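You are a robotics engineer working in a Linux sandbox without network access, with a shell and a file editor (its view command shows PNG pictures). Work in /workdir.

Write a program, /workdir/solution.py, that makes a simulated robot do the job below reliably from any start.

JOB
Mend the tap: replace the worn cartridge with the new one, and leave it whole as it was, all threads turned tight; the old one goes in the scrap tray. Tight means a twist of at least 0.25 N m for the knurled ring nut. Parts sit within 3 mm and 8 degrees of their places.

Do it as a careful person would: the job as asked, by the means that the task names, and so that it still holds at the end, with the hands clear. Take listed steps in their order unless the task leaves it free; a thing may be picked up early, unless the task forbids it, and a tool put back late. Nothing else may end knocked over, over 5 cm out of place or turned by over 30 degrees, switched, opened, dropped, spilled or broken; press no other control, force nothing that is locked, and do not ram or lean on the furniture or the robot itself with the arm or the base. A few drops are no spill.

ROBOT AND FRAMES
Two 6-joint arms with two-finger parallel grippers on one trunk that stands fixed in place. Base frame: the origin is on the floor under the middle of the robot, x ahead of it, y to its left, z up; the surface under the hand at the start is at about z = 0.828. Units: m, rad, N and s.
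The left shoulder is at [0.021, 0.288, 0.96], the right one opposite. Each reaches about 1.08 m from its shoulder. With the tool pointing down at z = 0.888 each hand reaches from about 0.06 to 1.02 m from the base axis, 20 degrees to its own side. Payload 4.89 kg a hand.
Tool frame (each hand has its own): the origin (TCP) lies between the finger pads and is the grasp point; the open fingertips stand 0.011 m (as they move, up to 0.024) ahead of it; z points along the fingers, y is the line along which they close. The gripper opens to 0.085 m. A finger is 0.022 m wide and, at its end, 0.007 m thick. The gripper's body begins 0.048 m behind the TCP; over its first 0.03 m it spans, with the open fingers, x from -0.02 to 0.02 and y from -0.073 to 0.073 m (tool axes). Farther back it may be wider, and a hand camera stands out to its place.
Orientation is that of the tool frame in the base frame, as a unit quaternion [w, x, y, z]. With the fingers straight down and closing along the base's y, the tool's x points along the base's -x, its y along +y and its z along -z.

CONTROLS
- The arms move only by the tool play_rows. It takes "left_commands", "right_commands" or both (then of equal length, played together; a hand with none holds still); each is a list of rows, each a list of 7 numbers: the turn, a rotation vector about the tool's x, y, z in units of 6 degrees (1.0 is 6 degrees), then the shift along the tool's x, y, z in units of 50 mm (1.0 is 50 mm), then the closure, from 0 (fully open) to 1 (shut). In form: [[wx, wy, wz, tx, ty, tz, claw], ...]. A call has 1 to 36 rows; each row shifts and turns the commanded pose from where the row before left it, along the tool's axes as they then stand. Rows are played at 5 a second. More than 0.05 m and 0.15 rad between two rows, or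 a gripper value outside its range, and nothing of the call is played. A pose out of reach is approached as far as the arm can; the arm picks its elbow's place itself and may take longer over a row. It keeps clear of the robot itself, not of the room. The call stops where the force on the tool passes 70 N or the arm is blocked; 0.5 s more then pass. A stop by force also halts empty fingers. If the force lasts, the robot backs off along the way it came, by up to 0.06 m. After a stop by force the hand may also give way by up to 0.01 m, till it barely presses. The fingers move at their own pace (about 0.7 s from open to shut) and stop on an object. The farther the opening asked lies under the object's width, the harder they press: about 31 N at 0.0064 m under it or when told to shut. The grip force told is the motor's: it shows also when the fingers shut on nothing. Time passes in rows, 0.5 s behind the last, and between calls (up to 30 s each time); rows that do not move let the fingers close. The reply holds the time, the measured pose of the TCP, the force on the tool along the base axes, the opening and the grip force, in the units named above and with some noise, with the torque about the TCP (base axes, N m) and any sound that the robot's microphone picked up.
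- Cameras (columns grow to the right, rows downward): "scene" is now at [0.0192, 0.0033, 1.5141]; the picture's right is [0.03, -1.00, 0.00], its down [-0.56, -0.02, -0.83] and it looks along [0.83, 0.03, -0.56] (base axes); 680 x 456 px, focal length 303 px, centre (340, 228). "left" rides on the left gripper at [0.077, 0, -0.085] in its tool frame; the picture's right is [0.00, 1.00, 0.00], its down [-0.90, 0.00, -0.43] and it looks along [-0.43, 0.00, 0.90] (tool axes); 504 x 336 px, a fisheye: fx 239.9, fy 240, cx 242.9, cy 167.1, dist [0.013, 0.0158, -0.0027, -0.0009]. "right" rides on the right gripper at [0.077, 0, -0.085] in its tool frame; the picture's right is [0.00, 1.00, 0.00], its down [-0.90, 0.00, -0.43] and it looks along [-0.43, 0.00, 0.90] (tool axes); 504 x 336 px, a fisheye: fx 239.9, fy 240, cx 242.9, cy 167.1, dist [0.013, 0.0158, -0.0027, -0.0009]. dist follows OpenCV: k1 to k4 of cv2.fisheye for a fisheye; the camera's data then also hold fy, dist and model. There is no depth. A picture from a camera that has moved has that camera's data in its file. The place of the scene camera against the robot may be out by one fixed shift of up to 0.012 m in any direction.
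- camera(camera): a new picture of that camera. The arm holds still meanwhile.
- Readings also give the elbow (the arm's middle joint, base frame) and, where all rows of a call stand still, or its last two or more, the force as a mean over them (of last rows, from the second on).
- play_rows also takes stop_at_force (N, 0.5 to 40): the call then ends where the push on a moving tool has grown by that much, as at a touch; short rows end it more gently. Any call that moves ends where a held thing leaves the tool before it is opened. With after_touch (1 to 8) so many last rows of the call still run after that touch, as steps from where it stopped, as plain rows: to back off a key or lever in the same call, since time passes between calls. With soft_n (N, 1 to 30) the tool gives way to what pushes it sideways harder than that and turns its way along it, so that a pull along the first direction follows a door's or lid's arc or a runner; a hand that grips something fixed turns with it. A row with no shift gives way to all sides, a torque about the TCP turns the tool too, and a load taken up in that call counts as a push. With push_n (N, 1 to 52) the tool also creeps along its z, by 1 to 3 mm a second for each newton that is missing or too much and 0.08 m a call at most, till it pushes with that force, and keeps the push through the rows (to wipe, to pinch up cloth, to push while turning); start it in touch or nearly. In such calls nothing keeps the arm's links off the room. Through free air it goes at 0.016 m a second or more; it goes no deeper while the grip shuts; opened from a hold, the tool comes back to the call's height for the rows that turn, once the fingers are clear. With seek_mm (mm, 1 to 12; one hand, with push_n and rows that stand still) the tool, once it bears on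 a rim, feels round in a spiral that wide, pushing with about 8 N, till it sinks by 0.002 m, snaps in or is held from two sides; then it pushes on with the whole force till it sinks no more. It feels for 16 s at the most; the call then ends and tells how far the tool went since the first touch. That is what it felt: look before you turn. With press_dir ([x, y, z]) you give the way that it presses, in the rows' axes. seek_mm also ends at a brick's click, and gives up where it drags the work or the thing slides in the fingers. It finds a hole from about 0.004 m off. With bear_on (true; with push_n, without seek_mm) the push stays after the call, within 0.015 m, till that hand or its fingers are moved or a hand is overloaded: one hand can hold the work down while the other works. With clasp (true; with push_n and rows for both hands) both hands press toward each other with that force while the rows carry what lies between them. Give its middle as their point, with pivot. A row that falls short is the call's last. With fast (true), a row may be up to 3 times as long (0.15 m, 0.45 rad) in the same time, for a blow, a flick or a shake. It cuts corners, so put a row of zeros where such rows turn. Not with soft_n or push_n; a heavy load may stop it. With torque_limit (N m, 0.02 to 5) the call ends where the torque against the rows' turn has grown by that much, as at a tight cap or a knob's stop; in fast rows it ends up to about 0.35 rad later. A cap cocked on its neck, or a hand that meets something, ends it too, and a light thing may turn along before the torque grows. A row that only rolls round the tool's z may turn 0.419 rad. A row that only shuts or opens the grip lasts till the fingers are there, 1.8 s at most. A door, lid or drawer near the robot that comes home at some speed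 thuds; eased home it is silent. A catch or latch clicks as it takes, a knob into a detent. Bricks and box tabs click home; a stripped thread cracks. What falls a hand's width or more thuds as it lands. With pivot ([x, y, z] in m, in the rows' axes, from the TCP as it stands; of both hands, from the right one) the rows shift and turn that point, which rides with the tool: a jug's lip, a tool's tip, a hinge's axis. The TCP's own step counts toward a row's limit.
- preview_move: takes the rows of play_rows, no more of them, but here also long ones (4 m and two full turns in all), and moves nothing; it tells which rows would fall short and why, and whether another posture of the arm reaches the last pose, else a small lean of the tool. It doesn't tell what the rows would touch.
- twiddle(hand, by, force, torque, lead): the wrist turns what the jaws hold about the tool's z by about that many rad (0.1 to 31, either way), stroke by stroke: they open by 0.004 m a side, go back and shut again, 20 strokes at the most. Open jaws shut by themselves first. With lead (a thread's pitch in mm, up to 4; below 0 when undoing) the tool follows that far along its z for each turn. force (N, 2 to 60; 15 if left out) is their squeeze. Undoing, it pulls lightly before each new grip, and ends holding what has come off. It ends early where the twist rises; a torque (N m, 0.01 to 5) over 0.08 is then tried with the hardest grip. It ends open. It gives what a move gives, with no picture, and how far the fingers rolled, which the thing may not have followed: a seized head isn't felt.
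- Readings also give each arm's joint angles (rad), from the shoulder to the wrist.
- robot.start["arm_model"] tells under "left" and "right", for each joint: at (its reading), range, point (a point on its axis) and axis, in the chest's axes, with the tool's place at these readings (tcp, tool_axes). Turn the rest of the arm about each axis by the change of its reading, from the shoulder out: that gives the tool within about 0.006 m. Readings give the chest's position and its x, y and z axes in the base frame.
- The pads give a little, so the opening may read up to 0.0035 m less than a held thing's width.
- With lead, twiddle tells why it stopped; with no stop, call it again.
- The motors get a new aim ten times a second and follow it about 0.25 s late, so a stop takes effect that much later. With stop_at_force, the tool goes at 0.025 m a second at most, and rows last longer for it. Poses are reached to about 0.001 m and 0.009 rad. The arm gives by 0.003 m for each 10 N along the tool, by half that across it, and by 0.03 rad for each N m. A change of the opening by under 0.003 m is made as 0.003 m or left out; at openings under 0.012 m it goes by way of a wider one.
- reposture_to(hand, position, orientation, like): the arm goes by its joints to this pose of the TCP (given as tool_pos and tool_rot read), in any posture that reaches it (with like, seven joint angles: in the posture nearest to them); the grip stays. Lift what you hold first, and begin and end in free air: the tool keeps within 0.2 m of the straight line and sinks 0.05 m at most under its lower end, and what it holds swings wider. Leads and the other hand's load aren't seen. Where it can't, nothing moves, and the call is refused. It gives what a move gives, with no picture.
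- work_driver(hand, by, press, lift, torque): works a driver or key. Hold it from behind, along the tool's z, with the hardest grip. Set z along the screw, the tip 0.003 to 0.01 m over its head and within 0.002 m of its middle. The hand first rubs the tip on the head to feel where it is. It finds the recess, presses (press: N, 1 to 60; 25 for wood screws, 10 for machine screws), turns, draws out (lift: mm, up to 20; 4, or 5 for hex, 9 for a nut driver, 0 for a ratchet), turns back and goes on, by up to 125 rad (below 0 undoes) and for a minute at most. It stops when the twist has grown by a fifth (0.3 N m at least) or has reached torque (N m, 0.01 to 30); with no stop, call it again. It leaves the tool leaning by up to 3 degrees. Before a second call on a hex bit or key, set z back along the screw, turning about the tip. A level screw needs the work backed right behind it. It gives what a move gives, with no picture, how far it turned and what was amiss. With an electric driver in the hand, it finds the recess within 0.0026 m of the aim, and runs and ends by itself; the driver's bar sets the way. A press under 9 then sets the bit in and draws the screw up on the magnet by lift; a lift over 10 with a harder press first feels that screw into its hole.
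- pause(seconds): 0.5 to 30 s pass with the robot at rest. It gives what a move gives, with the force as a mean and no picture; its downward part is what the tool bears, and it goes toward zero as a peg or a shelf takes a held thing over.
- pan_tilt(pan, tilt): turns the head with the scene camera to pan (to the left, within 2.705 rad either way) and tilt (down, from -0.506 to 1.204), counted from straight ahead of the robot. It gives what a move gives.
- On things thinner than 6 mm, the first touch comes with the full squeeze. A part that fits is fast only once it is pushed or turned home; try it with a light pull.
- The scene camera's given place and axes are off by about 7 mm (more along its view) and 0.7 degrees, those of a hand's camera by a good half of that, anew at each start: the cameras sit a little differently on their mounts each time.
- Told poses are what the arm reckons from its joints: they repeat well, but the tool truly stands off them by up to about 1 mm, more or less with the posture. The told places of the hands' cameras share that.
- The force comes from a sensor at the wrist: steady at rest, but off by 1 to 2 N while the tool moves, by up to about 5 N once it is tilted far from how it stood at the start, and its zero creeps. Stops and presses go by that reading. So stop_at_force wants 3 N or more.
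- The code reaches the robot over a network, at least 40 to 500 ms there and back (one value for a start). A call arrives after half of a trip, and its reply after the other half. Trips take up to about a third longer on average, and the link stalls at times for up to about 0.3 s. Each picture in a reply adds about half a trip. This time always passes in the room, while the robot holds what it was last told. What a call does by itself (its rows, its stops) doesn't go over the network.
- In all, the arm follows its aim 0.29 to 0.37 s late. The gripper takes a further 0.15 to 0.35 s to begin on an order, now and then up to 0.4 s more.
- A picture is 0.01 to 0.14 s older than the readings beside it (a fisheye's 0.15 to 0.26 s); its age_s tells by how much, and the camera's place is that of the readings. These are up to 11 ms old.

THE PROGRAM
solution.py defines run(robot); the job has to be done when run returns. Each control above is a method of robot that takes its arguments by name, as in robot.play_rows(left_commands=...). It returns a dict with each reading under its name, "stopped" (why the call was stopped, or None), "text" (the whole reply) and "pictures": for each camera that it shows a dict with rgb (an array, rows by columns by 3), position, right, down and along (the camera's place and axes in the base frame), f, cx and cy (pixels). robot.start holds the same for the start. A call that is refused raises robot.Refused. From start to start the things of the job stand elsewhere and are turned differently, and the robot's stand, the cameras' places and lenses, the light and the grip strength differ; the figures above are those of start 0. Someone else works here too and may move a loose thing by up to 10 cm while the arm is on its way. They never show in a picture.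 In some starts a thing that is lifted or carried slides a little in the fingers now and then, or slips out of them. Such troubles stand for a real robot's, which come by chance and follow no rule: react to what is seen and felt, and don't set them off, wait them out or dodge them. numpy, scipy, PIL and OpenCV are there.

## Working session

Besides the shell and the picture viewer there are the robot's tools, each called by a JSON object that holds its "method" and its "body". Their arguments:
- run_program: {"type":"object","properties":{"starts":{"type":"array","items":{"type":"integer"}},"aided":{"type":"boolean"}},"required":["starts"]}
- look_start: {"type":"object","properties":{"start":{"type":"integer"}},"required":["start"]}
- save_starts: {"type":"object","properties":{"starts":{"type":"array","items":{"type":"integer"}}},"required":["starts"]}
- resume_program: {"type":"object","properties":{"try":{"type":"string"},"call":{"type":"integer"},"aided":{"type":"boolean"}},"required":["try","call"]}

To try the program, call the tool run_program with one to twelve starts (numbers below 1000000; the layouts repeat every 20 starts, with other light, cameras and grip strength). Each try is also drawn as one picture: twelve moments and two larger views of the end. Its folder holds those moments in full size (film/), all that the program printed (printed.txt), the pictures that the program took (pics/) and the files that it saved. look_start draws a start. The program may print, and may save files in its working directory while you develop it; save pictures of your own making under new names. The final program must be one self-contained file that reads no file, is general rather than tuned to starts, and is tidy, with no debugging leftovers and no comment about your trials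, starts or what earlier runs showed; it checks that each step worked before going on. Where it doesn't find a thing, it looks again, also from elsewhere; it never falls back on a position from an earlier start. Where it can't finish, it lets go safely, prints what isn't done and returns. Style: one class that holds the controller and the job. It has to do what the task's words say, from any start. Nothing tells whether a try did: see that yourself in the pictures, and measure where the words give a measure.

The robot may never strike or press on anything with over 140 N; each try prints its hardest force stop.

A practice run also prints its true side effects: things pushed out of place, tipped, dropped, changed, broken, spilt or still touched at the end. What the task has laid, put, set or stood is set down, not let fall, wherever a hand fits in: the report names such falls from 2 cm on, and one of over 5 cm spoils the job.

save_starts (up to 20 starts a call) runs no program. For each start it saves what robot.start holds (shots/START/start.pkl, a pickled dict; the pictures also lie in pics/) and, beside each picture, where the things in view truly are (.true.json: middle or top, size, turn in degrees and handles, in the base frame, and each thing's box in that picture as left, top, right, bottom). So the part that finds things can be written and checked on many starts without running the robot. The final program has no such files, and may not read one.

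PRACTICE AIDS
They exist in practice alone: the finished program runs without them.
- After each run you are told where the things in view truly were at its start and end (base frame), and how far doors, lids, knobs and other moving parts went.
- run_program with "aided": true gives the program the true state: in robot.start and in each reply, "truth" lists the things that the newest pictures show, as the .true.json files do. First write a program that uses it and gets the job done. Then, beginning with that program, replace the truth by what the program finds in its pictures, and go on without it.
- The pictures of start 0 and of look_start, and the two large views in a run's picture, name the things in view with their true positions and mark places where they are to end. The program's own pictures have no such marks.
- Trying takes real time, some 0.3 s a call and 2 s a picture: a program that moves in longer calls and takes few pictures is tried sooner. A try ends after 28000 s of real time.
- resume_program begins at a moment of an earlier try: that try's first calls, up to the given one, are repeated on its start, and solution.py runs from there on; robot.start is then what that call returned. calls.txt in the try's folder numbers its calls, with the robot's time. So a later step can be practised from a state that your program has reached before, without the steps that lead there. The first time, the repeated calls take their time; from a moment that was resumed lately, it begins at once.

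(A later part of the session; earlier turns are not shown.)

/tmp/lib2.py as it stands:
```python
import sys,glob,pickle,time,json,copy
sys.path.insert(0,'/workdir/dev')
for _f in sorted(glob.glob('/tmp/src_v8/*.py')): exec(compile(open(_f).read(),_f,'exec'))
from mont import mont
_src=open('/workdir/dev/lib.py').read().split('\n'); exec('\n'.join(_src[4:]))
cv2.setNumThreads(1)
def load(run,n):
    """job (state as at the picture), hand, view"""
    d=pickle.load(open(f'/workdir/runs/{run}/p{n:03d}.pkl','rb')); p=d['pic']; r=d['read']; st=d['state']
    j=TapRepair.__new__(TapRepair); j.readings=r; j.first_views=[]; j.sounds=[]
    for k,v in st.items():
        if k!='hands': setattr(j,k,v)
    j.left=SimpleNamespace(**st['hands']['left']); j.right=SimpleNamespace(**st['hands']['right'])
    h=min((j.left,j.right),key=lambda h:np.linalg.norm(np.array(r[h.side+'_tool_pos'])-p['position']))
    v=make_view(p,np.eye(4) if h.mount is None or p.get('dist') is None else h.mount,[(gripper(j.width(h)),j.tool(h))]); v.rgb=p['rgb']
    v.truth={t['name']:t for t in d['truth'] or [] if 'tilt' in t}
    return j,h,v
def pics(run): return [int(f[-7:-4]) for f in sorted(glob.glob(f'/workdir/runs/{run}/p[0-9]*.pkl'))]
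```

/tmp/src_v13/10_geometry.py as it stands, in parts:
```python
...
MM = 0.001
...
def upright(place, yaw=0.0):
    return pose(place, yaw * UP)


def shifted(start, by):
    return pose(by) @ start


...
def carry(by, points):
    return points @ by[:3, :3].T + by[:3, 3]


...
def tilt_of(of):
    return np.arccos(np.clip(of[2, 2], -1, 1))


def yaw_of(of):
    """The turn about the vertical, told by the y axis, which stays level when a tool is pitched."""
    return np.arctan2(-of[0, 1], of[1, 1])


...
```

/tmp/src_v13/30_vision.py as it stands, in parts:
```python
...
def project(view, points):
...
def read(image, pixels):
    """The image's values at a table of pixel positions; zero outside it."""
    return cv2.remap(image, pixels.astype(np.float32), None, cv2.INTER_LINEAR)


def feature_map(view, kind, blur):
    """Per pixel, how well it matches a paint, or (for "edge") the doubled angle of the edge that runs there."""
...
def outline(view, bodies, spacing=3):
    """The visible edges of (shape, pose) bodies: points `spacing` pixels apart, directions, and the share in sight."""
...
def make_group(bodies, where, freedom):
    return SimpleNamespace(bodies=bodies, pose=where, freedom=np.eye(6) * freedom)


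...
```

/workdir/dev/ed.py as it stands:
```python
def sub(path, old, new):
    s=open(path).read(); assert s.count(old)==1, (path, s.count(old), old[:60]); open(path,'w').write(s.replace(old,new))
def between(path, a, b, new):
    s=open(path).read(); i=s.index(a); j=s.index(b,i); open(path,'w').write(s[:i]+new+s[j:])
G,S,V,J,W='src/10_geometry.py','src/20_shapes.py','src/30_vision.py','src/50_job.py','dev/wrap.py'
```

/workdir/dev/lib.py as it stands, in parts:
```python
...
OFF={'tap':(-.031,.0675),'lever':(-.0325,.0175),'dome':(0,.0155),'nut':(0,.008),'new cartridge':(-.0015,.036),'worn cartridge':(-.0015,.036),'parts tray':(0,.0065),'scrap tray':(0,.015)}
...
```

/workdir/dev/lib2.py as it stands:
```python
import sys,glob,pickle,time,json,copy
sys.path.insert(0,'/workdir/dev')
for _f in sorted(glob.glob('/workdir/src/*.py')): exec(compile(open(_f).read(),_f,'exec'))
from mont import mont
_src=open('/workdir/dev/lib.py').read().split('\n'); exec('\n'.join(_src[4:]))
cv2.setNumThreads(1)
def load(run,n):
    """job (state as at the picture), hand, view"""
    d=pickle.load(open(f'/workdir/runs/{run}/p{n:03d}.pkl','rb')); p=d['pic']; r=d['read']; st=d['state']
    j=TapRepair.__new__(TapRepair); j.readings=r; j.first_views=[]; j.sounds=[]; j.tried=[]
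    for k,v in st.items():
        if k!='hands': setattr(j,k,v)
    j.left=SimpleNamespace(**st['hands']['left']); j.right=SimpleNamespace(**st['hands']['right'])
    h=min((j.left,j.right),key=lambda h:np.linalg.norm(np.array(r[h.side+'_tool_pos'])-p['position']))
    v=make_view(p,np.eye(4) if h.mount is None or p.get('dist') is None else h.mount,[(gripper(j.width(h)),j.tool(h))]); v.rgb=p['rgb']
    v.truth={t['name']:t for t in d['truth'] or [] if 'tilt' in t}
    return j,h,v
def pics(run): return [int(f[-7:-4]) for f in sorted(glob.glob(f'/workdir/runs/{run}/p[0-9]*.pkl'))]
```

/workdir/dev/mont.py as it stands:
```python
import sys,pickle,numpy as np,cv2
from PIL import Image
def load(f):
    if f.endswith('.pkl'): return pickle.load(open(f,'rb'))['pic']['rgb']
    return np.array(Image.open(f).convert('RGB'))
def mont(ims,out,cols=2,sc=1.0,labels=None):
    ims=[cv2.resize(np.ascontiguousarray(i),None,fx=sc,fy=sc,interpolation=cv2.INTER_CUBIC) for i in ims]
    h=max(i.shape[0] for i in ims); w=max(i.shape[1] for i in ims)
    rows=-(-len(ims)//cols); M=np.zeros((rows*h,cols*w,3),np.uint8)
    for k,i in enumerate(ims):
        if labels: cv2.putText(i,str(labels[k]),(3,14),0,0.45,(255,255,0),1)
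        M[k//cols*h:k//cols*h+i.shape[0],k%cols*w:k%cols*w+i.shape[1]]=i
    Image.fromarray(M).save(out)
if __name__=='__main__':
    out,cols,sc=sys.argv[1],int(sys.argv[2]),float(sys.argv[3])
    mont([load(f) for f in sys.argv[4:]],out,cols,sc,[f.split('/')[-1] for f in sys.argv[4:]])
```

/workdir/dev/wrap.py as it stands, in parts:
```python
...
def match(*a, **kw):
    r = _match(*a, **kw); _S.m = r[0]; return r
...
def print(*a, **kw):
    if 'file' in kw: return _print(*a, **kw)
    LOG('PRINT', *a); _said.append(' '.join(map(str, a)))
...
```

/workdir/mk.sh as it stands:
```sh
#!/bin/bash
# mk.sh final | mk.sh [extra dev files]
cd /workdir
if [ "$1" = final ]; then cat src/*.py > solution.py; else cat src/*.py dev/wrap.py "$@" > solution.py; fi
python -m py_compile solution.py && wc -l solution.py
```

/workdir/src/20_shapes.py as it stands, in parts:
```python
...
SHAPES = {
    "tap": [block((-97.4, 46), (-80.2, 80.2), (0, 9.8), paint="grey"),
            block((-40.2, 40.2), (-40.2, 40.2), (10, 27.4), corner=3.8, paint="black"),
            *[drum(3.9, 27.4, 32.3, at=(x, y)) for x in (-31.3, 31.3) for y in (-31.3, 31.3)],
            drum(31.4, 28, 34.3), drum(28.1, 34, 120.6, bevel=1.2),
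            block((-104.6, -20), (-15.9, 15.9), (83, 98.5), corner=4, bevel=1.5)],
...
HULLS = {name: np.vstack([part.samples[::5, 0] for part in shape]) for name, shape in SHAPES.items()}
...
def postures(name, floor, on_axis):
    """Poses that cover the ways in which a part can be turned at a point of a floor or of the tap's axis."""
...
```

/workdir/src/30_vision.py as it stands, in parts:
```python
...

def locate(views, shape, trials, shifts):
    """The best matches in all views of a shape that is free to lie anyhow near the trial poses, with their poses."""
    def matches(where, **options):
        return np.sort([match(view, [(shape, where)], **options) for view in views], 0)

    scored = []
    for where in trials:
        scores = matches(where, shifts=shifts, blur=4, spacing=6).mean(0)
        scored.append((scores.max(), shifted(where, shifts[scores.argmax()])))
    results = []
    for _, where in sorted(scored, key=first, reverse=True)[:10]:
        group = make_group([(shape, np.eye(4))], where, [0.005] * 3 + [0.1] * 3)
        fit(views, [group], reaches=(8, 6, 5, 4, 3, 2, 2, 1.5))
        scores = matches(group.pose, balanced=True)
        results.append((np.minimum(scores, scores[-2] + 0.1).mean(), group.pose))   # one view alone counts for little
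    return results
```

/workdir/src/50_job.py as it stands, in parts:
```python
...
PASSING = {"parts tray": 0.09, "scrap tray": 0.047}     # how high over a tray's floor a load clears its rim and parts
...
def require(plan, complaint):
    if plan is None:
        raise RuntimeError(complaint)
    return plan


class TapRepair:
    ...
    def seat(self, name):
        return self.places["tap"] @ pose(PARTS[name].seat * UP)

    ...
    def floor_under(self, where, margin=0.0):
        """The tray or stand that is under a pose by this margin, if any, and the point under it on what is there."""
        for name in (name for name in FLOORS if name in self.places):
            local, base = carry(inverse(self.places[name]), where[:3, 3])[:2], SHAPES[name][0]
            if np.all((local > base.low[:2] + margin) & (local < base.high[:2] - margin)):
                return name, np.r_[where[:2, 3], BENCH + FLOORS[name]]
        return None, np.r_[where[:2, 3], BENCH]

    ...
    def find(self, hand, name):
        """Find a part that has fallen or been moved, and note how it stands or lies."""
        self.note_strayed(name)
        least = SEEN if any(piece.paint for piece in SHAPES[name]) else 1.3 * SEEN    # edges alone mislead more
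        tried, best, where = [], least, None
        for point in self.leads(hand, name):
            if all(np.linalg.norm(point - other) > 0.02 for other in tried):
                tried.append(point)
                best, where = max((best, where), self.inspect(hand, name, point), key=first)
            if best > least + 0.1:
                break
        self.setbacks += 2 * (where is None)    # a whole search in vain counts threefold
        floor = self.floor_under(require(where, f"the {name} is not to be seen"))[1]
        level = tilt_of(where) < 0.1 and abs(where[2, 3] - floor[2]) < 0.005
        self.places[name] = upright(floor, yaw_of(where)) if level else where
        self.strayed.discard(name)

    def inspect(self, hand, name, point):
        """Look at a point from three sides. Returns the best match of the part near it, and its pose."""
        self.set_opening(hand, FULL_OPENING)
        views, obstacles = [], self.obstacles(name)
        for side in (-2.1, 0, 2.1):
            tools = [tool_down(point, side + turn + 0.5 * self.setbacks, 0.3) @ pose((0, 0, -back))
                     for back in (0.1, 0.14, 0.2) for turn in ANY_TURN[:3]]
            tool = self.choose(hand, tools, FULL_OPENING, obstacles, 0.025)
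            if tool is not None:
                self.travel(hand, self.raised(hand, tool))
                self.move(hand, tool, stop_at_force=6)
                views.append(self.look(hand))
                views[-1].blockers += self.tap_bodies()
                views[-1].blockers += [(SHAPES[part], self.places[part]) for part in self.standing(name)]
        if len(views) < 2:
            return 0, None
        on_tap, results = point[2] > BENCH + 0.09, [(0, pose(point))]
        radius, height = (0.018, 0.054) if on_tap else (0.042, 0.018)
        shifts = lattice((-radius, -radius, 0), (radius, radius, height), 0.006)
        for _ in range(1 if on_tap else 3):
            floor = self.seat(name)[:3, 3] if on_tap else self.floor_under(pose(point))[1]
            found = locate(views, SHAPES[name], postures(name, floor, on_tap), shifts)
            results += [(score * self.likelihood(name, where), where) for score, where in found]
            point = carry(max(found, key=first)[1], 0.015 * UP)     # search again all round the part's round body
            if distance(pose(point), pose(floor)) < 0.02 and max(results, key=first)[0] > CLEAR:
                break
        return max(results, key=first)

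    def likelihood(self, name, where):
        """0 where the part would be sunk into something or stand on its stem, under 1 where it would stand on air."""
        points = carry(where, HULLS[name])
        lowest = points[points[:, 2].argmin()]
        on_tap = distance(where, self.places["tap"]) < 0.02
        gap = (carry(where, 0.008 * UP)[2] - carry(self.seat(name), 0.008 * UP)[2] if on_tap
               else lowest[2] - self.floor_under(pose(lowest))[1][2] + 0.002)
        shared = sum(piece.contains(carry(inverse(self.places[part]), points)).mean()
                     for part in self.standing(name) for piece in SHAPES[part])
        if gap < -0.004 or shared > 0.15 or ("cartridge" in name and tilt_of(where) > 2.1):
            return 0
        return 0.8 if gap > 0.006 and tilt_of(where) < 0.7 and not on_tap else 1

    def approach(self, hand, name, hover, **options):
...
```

```bash
cd /workdir; export OMP_NUM_THREADS=1 OPENBLAS_NUM_THREADS=1; python - <<'E'
exec(open('dev/ed.py').read())
between(V,'def locate(views, shape, trials, shifts):','''        group = make_group([(shape, np.eye(4))], where, [0.005]''','''def without_edges(view, bodies):
    """A copy of the view in which the edges of these known bodies do not count."""
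    copy = SimpleNamespace(**vars(view) | {"maps": {}})
    for x, y in project(view, outline(view, bodies, 1.5)[0]):
        cv2.circle(feature_map(copy, "edge", 0), (round(x), round(y)), 3, (0, 0), -1)
    return copy


def locate(views, shape, trials, shifts, known):
    """The best matches in all views of a shape that is free to lie anyhow near the trial poses, with their poses."""
    def matches(views, where, **options):
        return np.sort([match(view, [(shape, where)], **options) for view in views], 0)

    scored, results, cleared = [], [], [without_edges(view, known) for view in views]
    for where in trials:
        scores = matches(cleared, where, shifts=shifts, blur=4, spacing=6).mean(0)
        scored.append((scores.max(), shifted(where, shifts[scores.argmax()])))
    for _, where in sorted(scored, key=first, reverse=True)[:max(len(trials) // 25, 10)]:
''')
sub(V,"scores = matches(group.pose, balanced=True)","scores = matches(views, group.pose, balanced=True)")
sub(J,'''        for _ in range(1 if on_tap else 3):
''','''        trays = [(SHAPES[tray], self.places[tray]) for tray in PASSING]
        for _ in range(1 if on_tap else 3):
''')
sub(J,"postures(name, floor, on_tap), shifts)","postures(name, floor, on_tap), shifts, trays)")
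sub(J,'''        floor = self.floor_under(require(where, f"the {name} is not to be seen"))[1]
        level = tilt_of(where) < 0.1 and abs(where[2, 3] - floor[2]) < 0.005
        self.places[name] = upright(floor, yaw_of(where)) if level else where
''','''        self.places[name] = require(where, f"the {name} is not to be seen")
        for rest in (self.floor_under(where)[1], self.seat(name)[:3, 3]):
            if tilt_of(where) < 0.13 and np.linalg.norm(where[:3, 3] - rest) < 0.004:
                self.places[name] = upright(rest, yaw_of(where))
''')
E
cat > dev/i4.py <<'E'
exec(open('/workdir/dev/lib2.py').read())
pat=sys.argv[2]
cases=[c for c in pickle.load(open('dev/cases.pkl','rb')) if eval(pat)]
for c in cases[int(sys.argv[1])::2]:
    name=c['name']; L=[load(c['run'],n) for n in c['ns']]; j,h,_=L[-1]; q=[x[2] for x in L]
    j.travel=j.set_opening=j.move=j.raised=lambda *a,**k:None; j.choose=lambda *a:(1 if q else None); j.look=lambda h:q.pop(0)
    t=time.time(); s,w=j.inspect(h,name,c['point']); e=np.linalg.norm(carry(w,np.array([OFF[name][0],0,OFF[name][1]]))-c['centre'])/MM
    print(c['run'],c['ns'][-1],name,'tap' if c['point'][2]>.92 else '   ','near' if c['near'] else 'far ','old %.2f new %.2f'%(c['old'],s),'TRUE ' if e<8 else 'false','e%.0f tilt %.0f/%s'%(e,np.degrees(tilt_of(w)),c['tilt']),'%.0fs'%(time.time()-t),flush=True)
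E
P="c['name']=='lever' and (c['near'] or c['point'][2]>.92)"
(timeout 570 python dev/i4.py 0 "$P" > /tmp/i3a.txt &) ; timeout 570 python dev/i4.py 1 "$P" > /tmp/i3b.txt; sleep 5; cat /tmp/i3a.txt /tmp/i3b.txt | sort
```

```text
046_start223 236 nut 0 3 A q0.82 e 0 r0|B q0.82 e 0 r0|C q0.82 e 0 r0|D q0.82 e 0 r0 7s
021_start23 293 lever     near old 0.58 new 0.56 TRUE  e2 tilt 6/0 44s
022_start10 109 lever     near old 0.50 new 0.45 TRUE  e1 tilt 2/0 58s
023_start1 126 lever     near old 0.63 new 0.58 TRUE  e2 tilt 175/176 42s
023_start10 131 lever     near old 0.57 new 0.52 TRUE  e1 tilt 91/90 40s
029_start14 217 lever     near old 0.62 new 0.58 TRUE  e1 tilt 177/176 35s
029_start16 247 lever     near old 0.63 new 0.60 TRUE  e3 tilt 4/0 37s
029_start2 218 lever     near old 0.56 new 0.55 TRUE  e1 tilt 6/0 38s
033_start49 341 lever     near old 0.71 new 0.65 TRUE  e1 tilt 171/169 40s
036_start1 82 lever tap far  old 0.32 new 0.30 false e331 tilt 82/0 10s
036_start14 83 lever tap far  old 0.25 new 0.00 false e379 tilt 0/0 15s
036_start23 85 lever tap far  old 0.25 new 0.18 false e365 tilt 55/0 15s
036_start36 91 lever tap far  old 0.29 new 0.17 false e365 tilt 132/0 15s
036_start48 88 lever tap far  old 0.26 new 0.19 false e381 tilt 93/0 10s
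037_start56 315 lever tap far  old 0.22 new 0.16 false e135 tilt 135/21 15s
037_start56 334 lever     near old 0.35 new 0.42 TRUE  e1 tilt 21/21 48s
037_start56 366 lever     near old 0.44 new 0.53 TRUE  e0 tilt 22/21 32s
037_start56 454 lever     near old 0.65 new 0.60 TRUE  e1 tilt 178/176 39s
037_start56 527 lever     near old 0.56 new 0.54 TRUE  e1 tilt 1/0 39s
038_start11 137 lever     near old 0.67 new 0.59 TRUE  e2 tilt 7/0 38s
038_start11 179 lever     near old 0.68 new 0.63 TRUE  e1 tilt 2/0 40s
038_start13 552 lever     near old 0.68 new 0.66 TRUE  e2 tilt 175/176 36s
038_start2 107 lever     near old 0.51 new 0.58 TRUE  e2 tilt 10/13 40s
038_start2 87 lever     near old 0.49 new 0.51 TRUE  e2 tilt 9/13 42s
038_start5 967 lever tap far  old 0.22 new 0.20 false e1144 tilt 46/0 15s
038_start8 486 lever     near old 0.61 new 0.62 TRUE  e3 tilt 90/90 37s
044_start201 235 lever tap near old 0.25 new 0.64 TRUE  e2 tilt 82/83 10s
044_start201 390 lever tap near old 0.37 new 0.53 TRUE  e2 tilt 80/83 15s
044_start201 413 lever tap near old 0.45 new 0.57 TRUE  e2 tilt 81/83 13s
044_start201 78 lever tap near old 0.24 new 0.59 TRUE  e1 tilt 81/83 10s
045_start201 11 lever tap near old 0.50 new 0.50 TRUE  e2 tilt 79/83 10s
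046_start221 106 lever     near old 0.51 new 0.51 TRUE  e0 tilt 86/90 20s
047_start241 242 nut 0 3 A q0.74 e 0 r0|B q0.74 e 0 r0|C q0.74 e 0 r0|D q0.74 e 0 r0 8s
049_start2013 162 lever tap far  old 0.35 new 0.32 false e180 tilt 78/0 14s
049_start2013 186 lever     near old 0.64 new 0.64 TRUE  e1 tilt 18/19 38s
050_start244 320 lever     near old 0.23 new 0.34 TRUE  e1 tilt 7/0 57s
050_start244 340 lever     near old 0.19 new 0.33 TRUE  e0 tilt 4/0 54s
050_start244 443 lever tap far  old 0.41 new 0.27 false e340 tilt 86/0 14s
050_start244 475 lever     near old 0.59 new 0.59 TRUE  e1 tilt 4/0 34s
051_start244 107 lever tap near old 0.63 new 0.63 TRUE  e2 tilt 7/0 13s
051_start244 26 lever tap far  old 0.00 new 0.17 false e333 tilt 132/0 13s
```

```bash
cd /workdir; export OMP_NUM_THREADS=1 OPENBLAS_NUM_THREADS=1; python - <<'E'
exec(open('dev/ed.py').read())
sub(J,'''        for rest in (self.floor_under(where)[1], self.seat(name)[:3, 3]):
            if tilt_of(where) < 0.13 and np.linalg.norm(where[:3, 3] - rest) < 0.004:
''','''        for rest in (self.floor_under(where)[1], np.r_[self.places["tap"][:2, 3], where[2, 3]]):
            if tilt_of(where) < 0.13 and np.linalg.norm(where[:3, 3] - rest) < 0.005:
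''')
E
P="c['name']!='lever' and c['near'] and c['point'][2]>.92"
(timeout 500 python dev/i4.py 0 "$P" > /tmp/i4a.txt &) ; timeout 500 python dev/i4.py 1 "$P" > /tmp/i4b.txt; sleep 8; cat /tmp/i4a.txt /tmp/i4b.txt | sort; ./mk.sh; cp -r src /tmp/src_v14
```

```text
021_start20 113 nut tap near old 0.54 new 0.50 TRUE  e1 tilt 1/0 2s
021_start21 276 dome tap near old 0.57 new 0.55 TRUE  e1 tilt 1/0 2s
021_start26 289 dome tap near old 0.59 new 0.59 TRUE  e5 tilt 178/0 3s
027_start12 109 dome tap near old 0.64 new 0.63 TRUE  e1 tilt 2/0 2s
027_start12 182 nut tap near old 0.44 new 0.46 TRUE  e1 tilt 1/0 3s
027_start12 244 worn cartridge tap near old 0.52 new 0.54 TRUE  e3 tilt 1/0 3s
027_start32 112 dome tap near old 0.63 new 0.60 TRUE  e5 tilt 178/0 3s
027_start32 190 nut tap near old 0.48 new 0.45 TRUE  e1 tilt 1/0 3s
027_start32 249 worn cartridge tap near old 0.55 new 0.57 TRUE  e3 tilt 1/0 3s
027_start5 108 dome tap near old 0.62 new 0.62 TRUE  e1 tilt 1/0 2s
027_start5 181 nut tap near old 0.41 new 0.42 TRUE  e1 tilt 1/0 3s
028_start5 110 dome tap near old 0.67 new 0.66 TRUE  e1 tilt 1/0 2s
028_start5 183 nut tap near old 0.52 new 0.52 TRUE  e1 tilt 1/0 3s
028_start5 220 worn cartridge tap near old 0.46 new 0.45 TRUE  e1 tilt 1/0 3s
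028_start7 109 dome tap near old 0.65 new 0.62 TRUE  e1 tilt 1/0 3s
028_start7 185 nut tap near old 0.54 new 0.55 TRUE  e1 tilt 2/0 3s
028_start7 248 worn cartridge tap near old 0.41 new 0.41 TRUE  e3 tilt 1/0 3s
028_start9 109 dome tap near old 0.72 new 0.71 TRUE  e1 tilt 1/0 2s
028_start9 185 nut tap near old 0.58 new 0.59 TRUE  e1 tilt 1/0 3s
028_start9 248 worn cartridge tap near old 0.37 new 0.41 TRUE  e3 tilt 0/0 3s
028_start9 340 worn cartridge tap near old 0.47 new 0.53 TRUE  e1 tilt 0/0 3s
032_start42 179 worn cartridge tap near old 0.51 new 0.51 TRUE  e4 tilt 4/4 3s
032_start44 149 nut tap near old 0.60 new 0.60 TRUE  e0 tilt 16/16 3s
032_start49 414 worn cartridge tap near old 0.15 new 0.50 TRUE  e1 tilt 61/60 3s
032_start49 666 worn cartridge tap near old 0.16 new 0.55 TRUE  e1 tilt 62/60 3s
032_start49 891 worn cartridge tap near old 0.09 new 0.48 TRUE  e2 tilt 66/66 3s
034_start49 26 worn cartridge tap near old 0.53 new 0.52 TRUE  e2 tilt 61/60 3s
035_start49 16 worn cartridge tap near old 0.42 new 0.42 TRUE  e1 tilt 4/4 3s
036_start48 164 nut tap near old 0.43 new 0.43 TRUE  e1 tilt 1/0 2s
036_start48 233 worn cartridge tap near old 0.49 new 0.48 TRUE  e4 tilt 0/0 3s
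037_start58 150 nut tap near old 0.57 new 0.59 TRUE  e1 tilt 1/0 2s
038_start13 474 dome tap near old 0.60 new 0.60 TRUE  e1 tilt 11/13 2s
038_start5 836 nut tap near old 0.56 new 0.56 TRUE  e2 tilt 1/0 3s
038_start8 184 worn cartridge tap near old 0.47 new 0.48 TRUE  e3 tilt 4/4 3s
038_start8 303 nut tap near old 0.59 new 0.59 TRUE  e1 tilt 1/0 2s
040_start67 177 worn cartridge tap near old 0.60 new 0.60 TRUE  e3 tilt 0/0 3s
044_start210 160 nut tap near old 0.56 new 0.56 TRUE  e0 tilt 1/0 3s
044_start214 197 worn cartridge tap near old 0.57 new 0.57 TRUE  e2 tilt 0/0 3s
047_start237 187 worn cartridge tap near old 0.55 new 0.55 TRUE  e2 tilt 1/0 3s
1628 solution.py
```

```bash
cd /workdir; export OMP_NUM_THREADS=1 OPENBLAS_NUM_THREADS=1; python - <<'E'
exec(open('dev/ed.py').read())
between(J,'''        """0 where the part would be sunk into''','''        points = carry(where, HULLS[name])
        lowest''','''        """Weighs a pose of a part by how it would be borne.

        0 where it would be sunk into something or stand on its stem; under 1 where it would stand on air, or upside
        down on the tap.
        """
''')
sub(J,'''        return 0.8 if gap > 0.006 and tilt_of(where) < 0.7 and not on_tap else 1
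''','''        odd = tilt_of(where) > 2.1 if on_tap else gap > 0.006 and tilt_of(where) < 0.7
        return 0.8 if odd else 1
''')
E
P="c['near'] and (c['name']=='dome' or c['name']=='nut' and c['point'][2]<.92)"
(timeout 500 python dev/i4.py 0 "$P" > /tmp/i4a.txt &) ; timeout 500 python dev/i4.py 1 "$P" > /tmp/i4b.txt; sleep 12; cat /tmp/i4a.txt /tmp/i4b.txt | sort -k3,3 -k1,1; ./mk.sh; rm -rf /tmp/src_v14; cp -r src /tmp/src_v14
```

```text
021_start21 276 dome tap near old 0.57 new 0.55 TRUE  e1 tilt 1/0 2s
021_start26 289 dome tap near old 0.59 new 0.57 TRUE  e2 tilt 1/0 3s
023_start1 249 dome     near old 0.52 new 0.52 TRUE  e1 tilt 179/180 8s
023_start10 282 dome     near old 0.43 new 0.43 TRUE  e2 tilt 178/180 11s
023_start10 327 dome     near old 0.46 new 0.46 TRUE  e1 tilt 178/180 11s
023_start4 236 dome     near old 0.56 new 0.56 TRUE  e1 tilt 178/180 8s
027_start12 109 dome tap near old 0.64 new 0.63 TRUE  e1 tilt 2/0 3s
027_start32 112 dome tap near old 0.63 new 0.59 TRUE  e1 tilt 1/0 3s
027_start5 108 dome tap near old 0.62 new 0.62 TRUE  e1 tilt 1/0 3s
028_start5 110 dome tap near old 0.67 new 0.66 TRUE  e1 tilt 1/0 3s
028_start7 109 dome tap near old 0.65 new 0.62 TRUE  e1 tilt 1/0 3s
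028_start9 109 dome tap near old 0.72 new 0.71 TRUE  e1 tilt 1/0 3s
029_start14 345 dome     near old 0.51 new 0.51 TRUE  e1 tilt 179/180 9s
029_start16 334 dome     near old 0.52 new 0.56 TRUE  e1 tilt 179/180 9s
029_start16 370 dome     near old 0.50 new 0.50 TRUE  e2 tilt 168/169 9s
029_start2 306 dome     near old 0.49 new 0.48 TRUE  e2 tilt 178/180 13s
038_start13 474 dome tap near old 0.60 new 0.60 TRUE  e1 tilt 11/13 3s
038_start2 166 dome     near old 0.56 new 0.55 TRUE  e1 tilt 3/3 4s
038_start8 408 dome     near old 0.55 new 0.54 TRUE  e1 tilt 0/0 4s
024_start3 401 nut     near old 0.53 new 0.52 TRUE  e1 tilt 107/107 4s
024_start7 321 nut     near old 0.48 new 0.48 TRUE  e1 tilt 180/180 14s
024_start8 316 nut     near old 0.51 new 0.51 TRUE  e0 tilt 180/180 5s
029_start14 539 nut     near old 0.51 new 0.51 TRUE  e1 tilt 179/180 6s
029_start2 487 nut     near old 0.49 new 0.50 TRUE  e1 tilt 174/180 15s
030_start16 338 nut     near old 0.56 new 0.55 TRUE  e1 tilt 180/180 6s
030_start9 334 nut     near old 0.57 new 0.57 TRUE  e2 tilt 180/180 5s
032_start46 245 nut     near old 0.82 new 0.82 TRUE  e1 tilt 0/0 5s
038_start17 387 nut     near old 0.38 new 0.39 TRUE  e1 tilt 178/180 13s
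038_start17 515 nut     near old 0.27 new 0.32 TRUE  e1 tilt 176/180 14s
038_start17 610 nut     near old 0.39 new 0.39 TRUE  e1 tilt 179/180 13s
038_start17 738 nut     near old 0.28 new 0.30 TRUE  e2 tilt 175/180 13s
038_start17 833 nut     near old 0.21 new 0.21 TRUE  e1 tilt 178/180 11s
038_start17 951 nut     near old 0.19 new 0.19 TRUE  e1 tilt 177/180 11s
038_start2 251 nut     near old 0.78 new 0.78 TRUE  e1 tilt 1/0 5s
044_start214 285 nut     near old 0.81 new 0.81 TRUE  e0 tilt 0/0 5s
046_start220 245 nut     near old 0.79 new 0.79 TRUE  e1 tilt 0/0 4s
046_start223 236 nut     near old 0.82 new 0.82 TRUE  e0 tilt 0/0 9s
047_start232 240 nut     near old 0.63 new 0.62 TRUE  e1 tilt 1/0 9s
047_start241 242 nut     near old 0.74 new 0.74 TRUE  e0 tilt 1/0 8s
1633 solution.py
```

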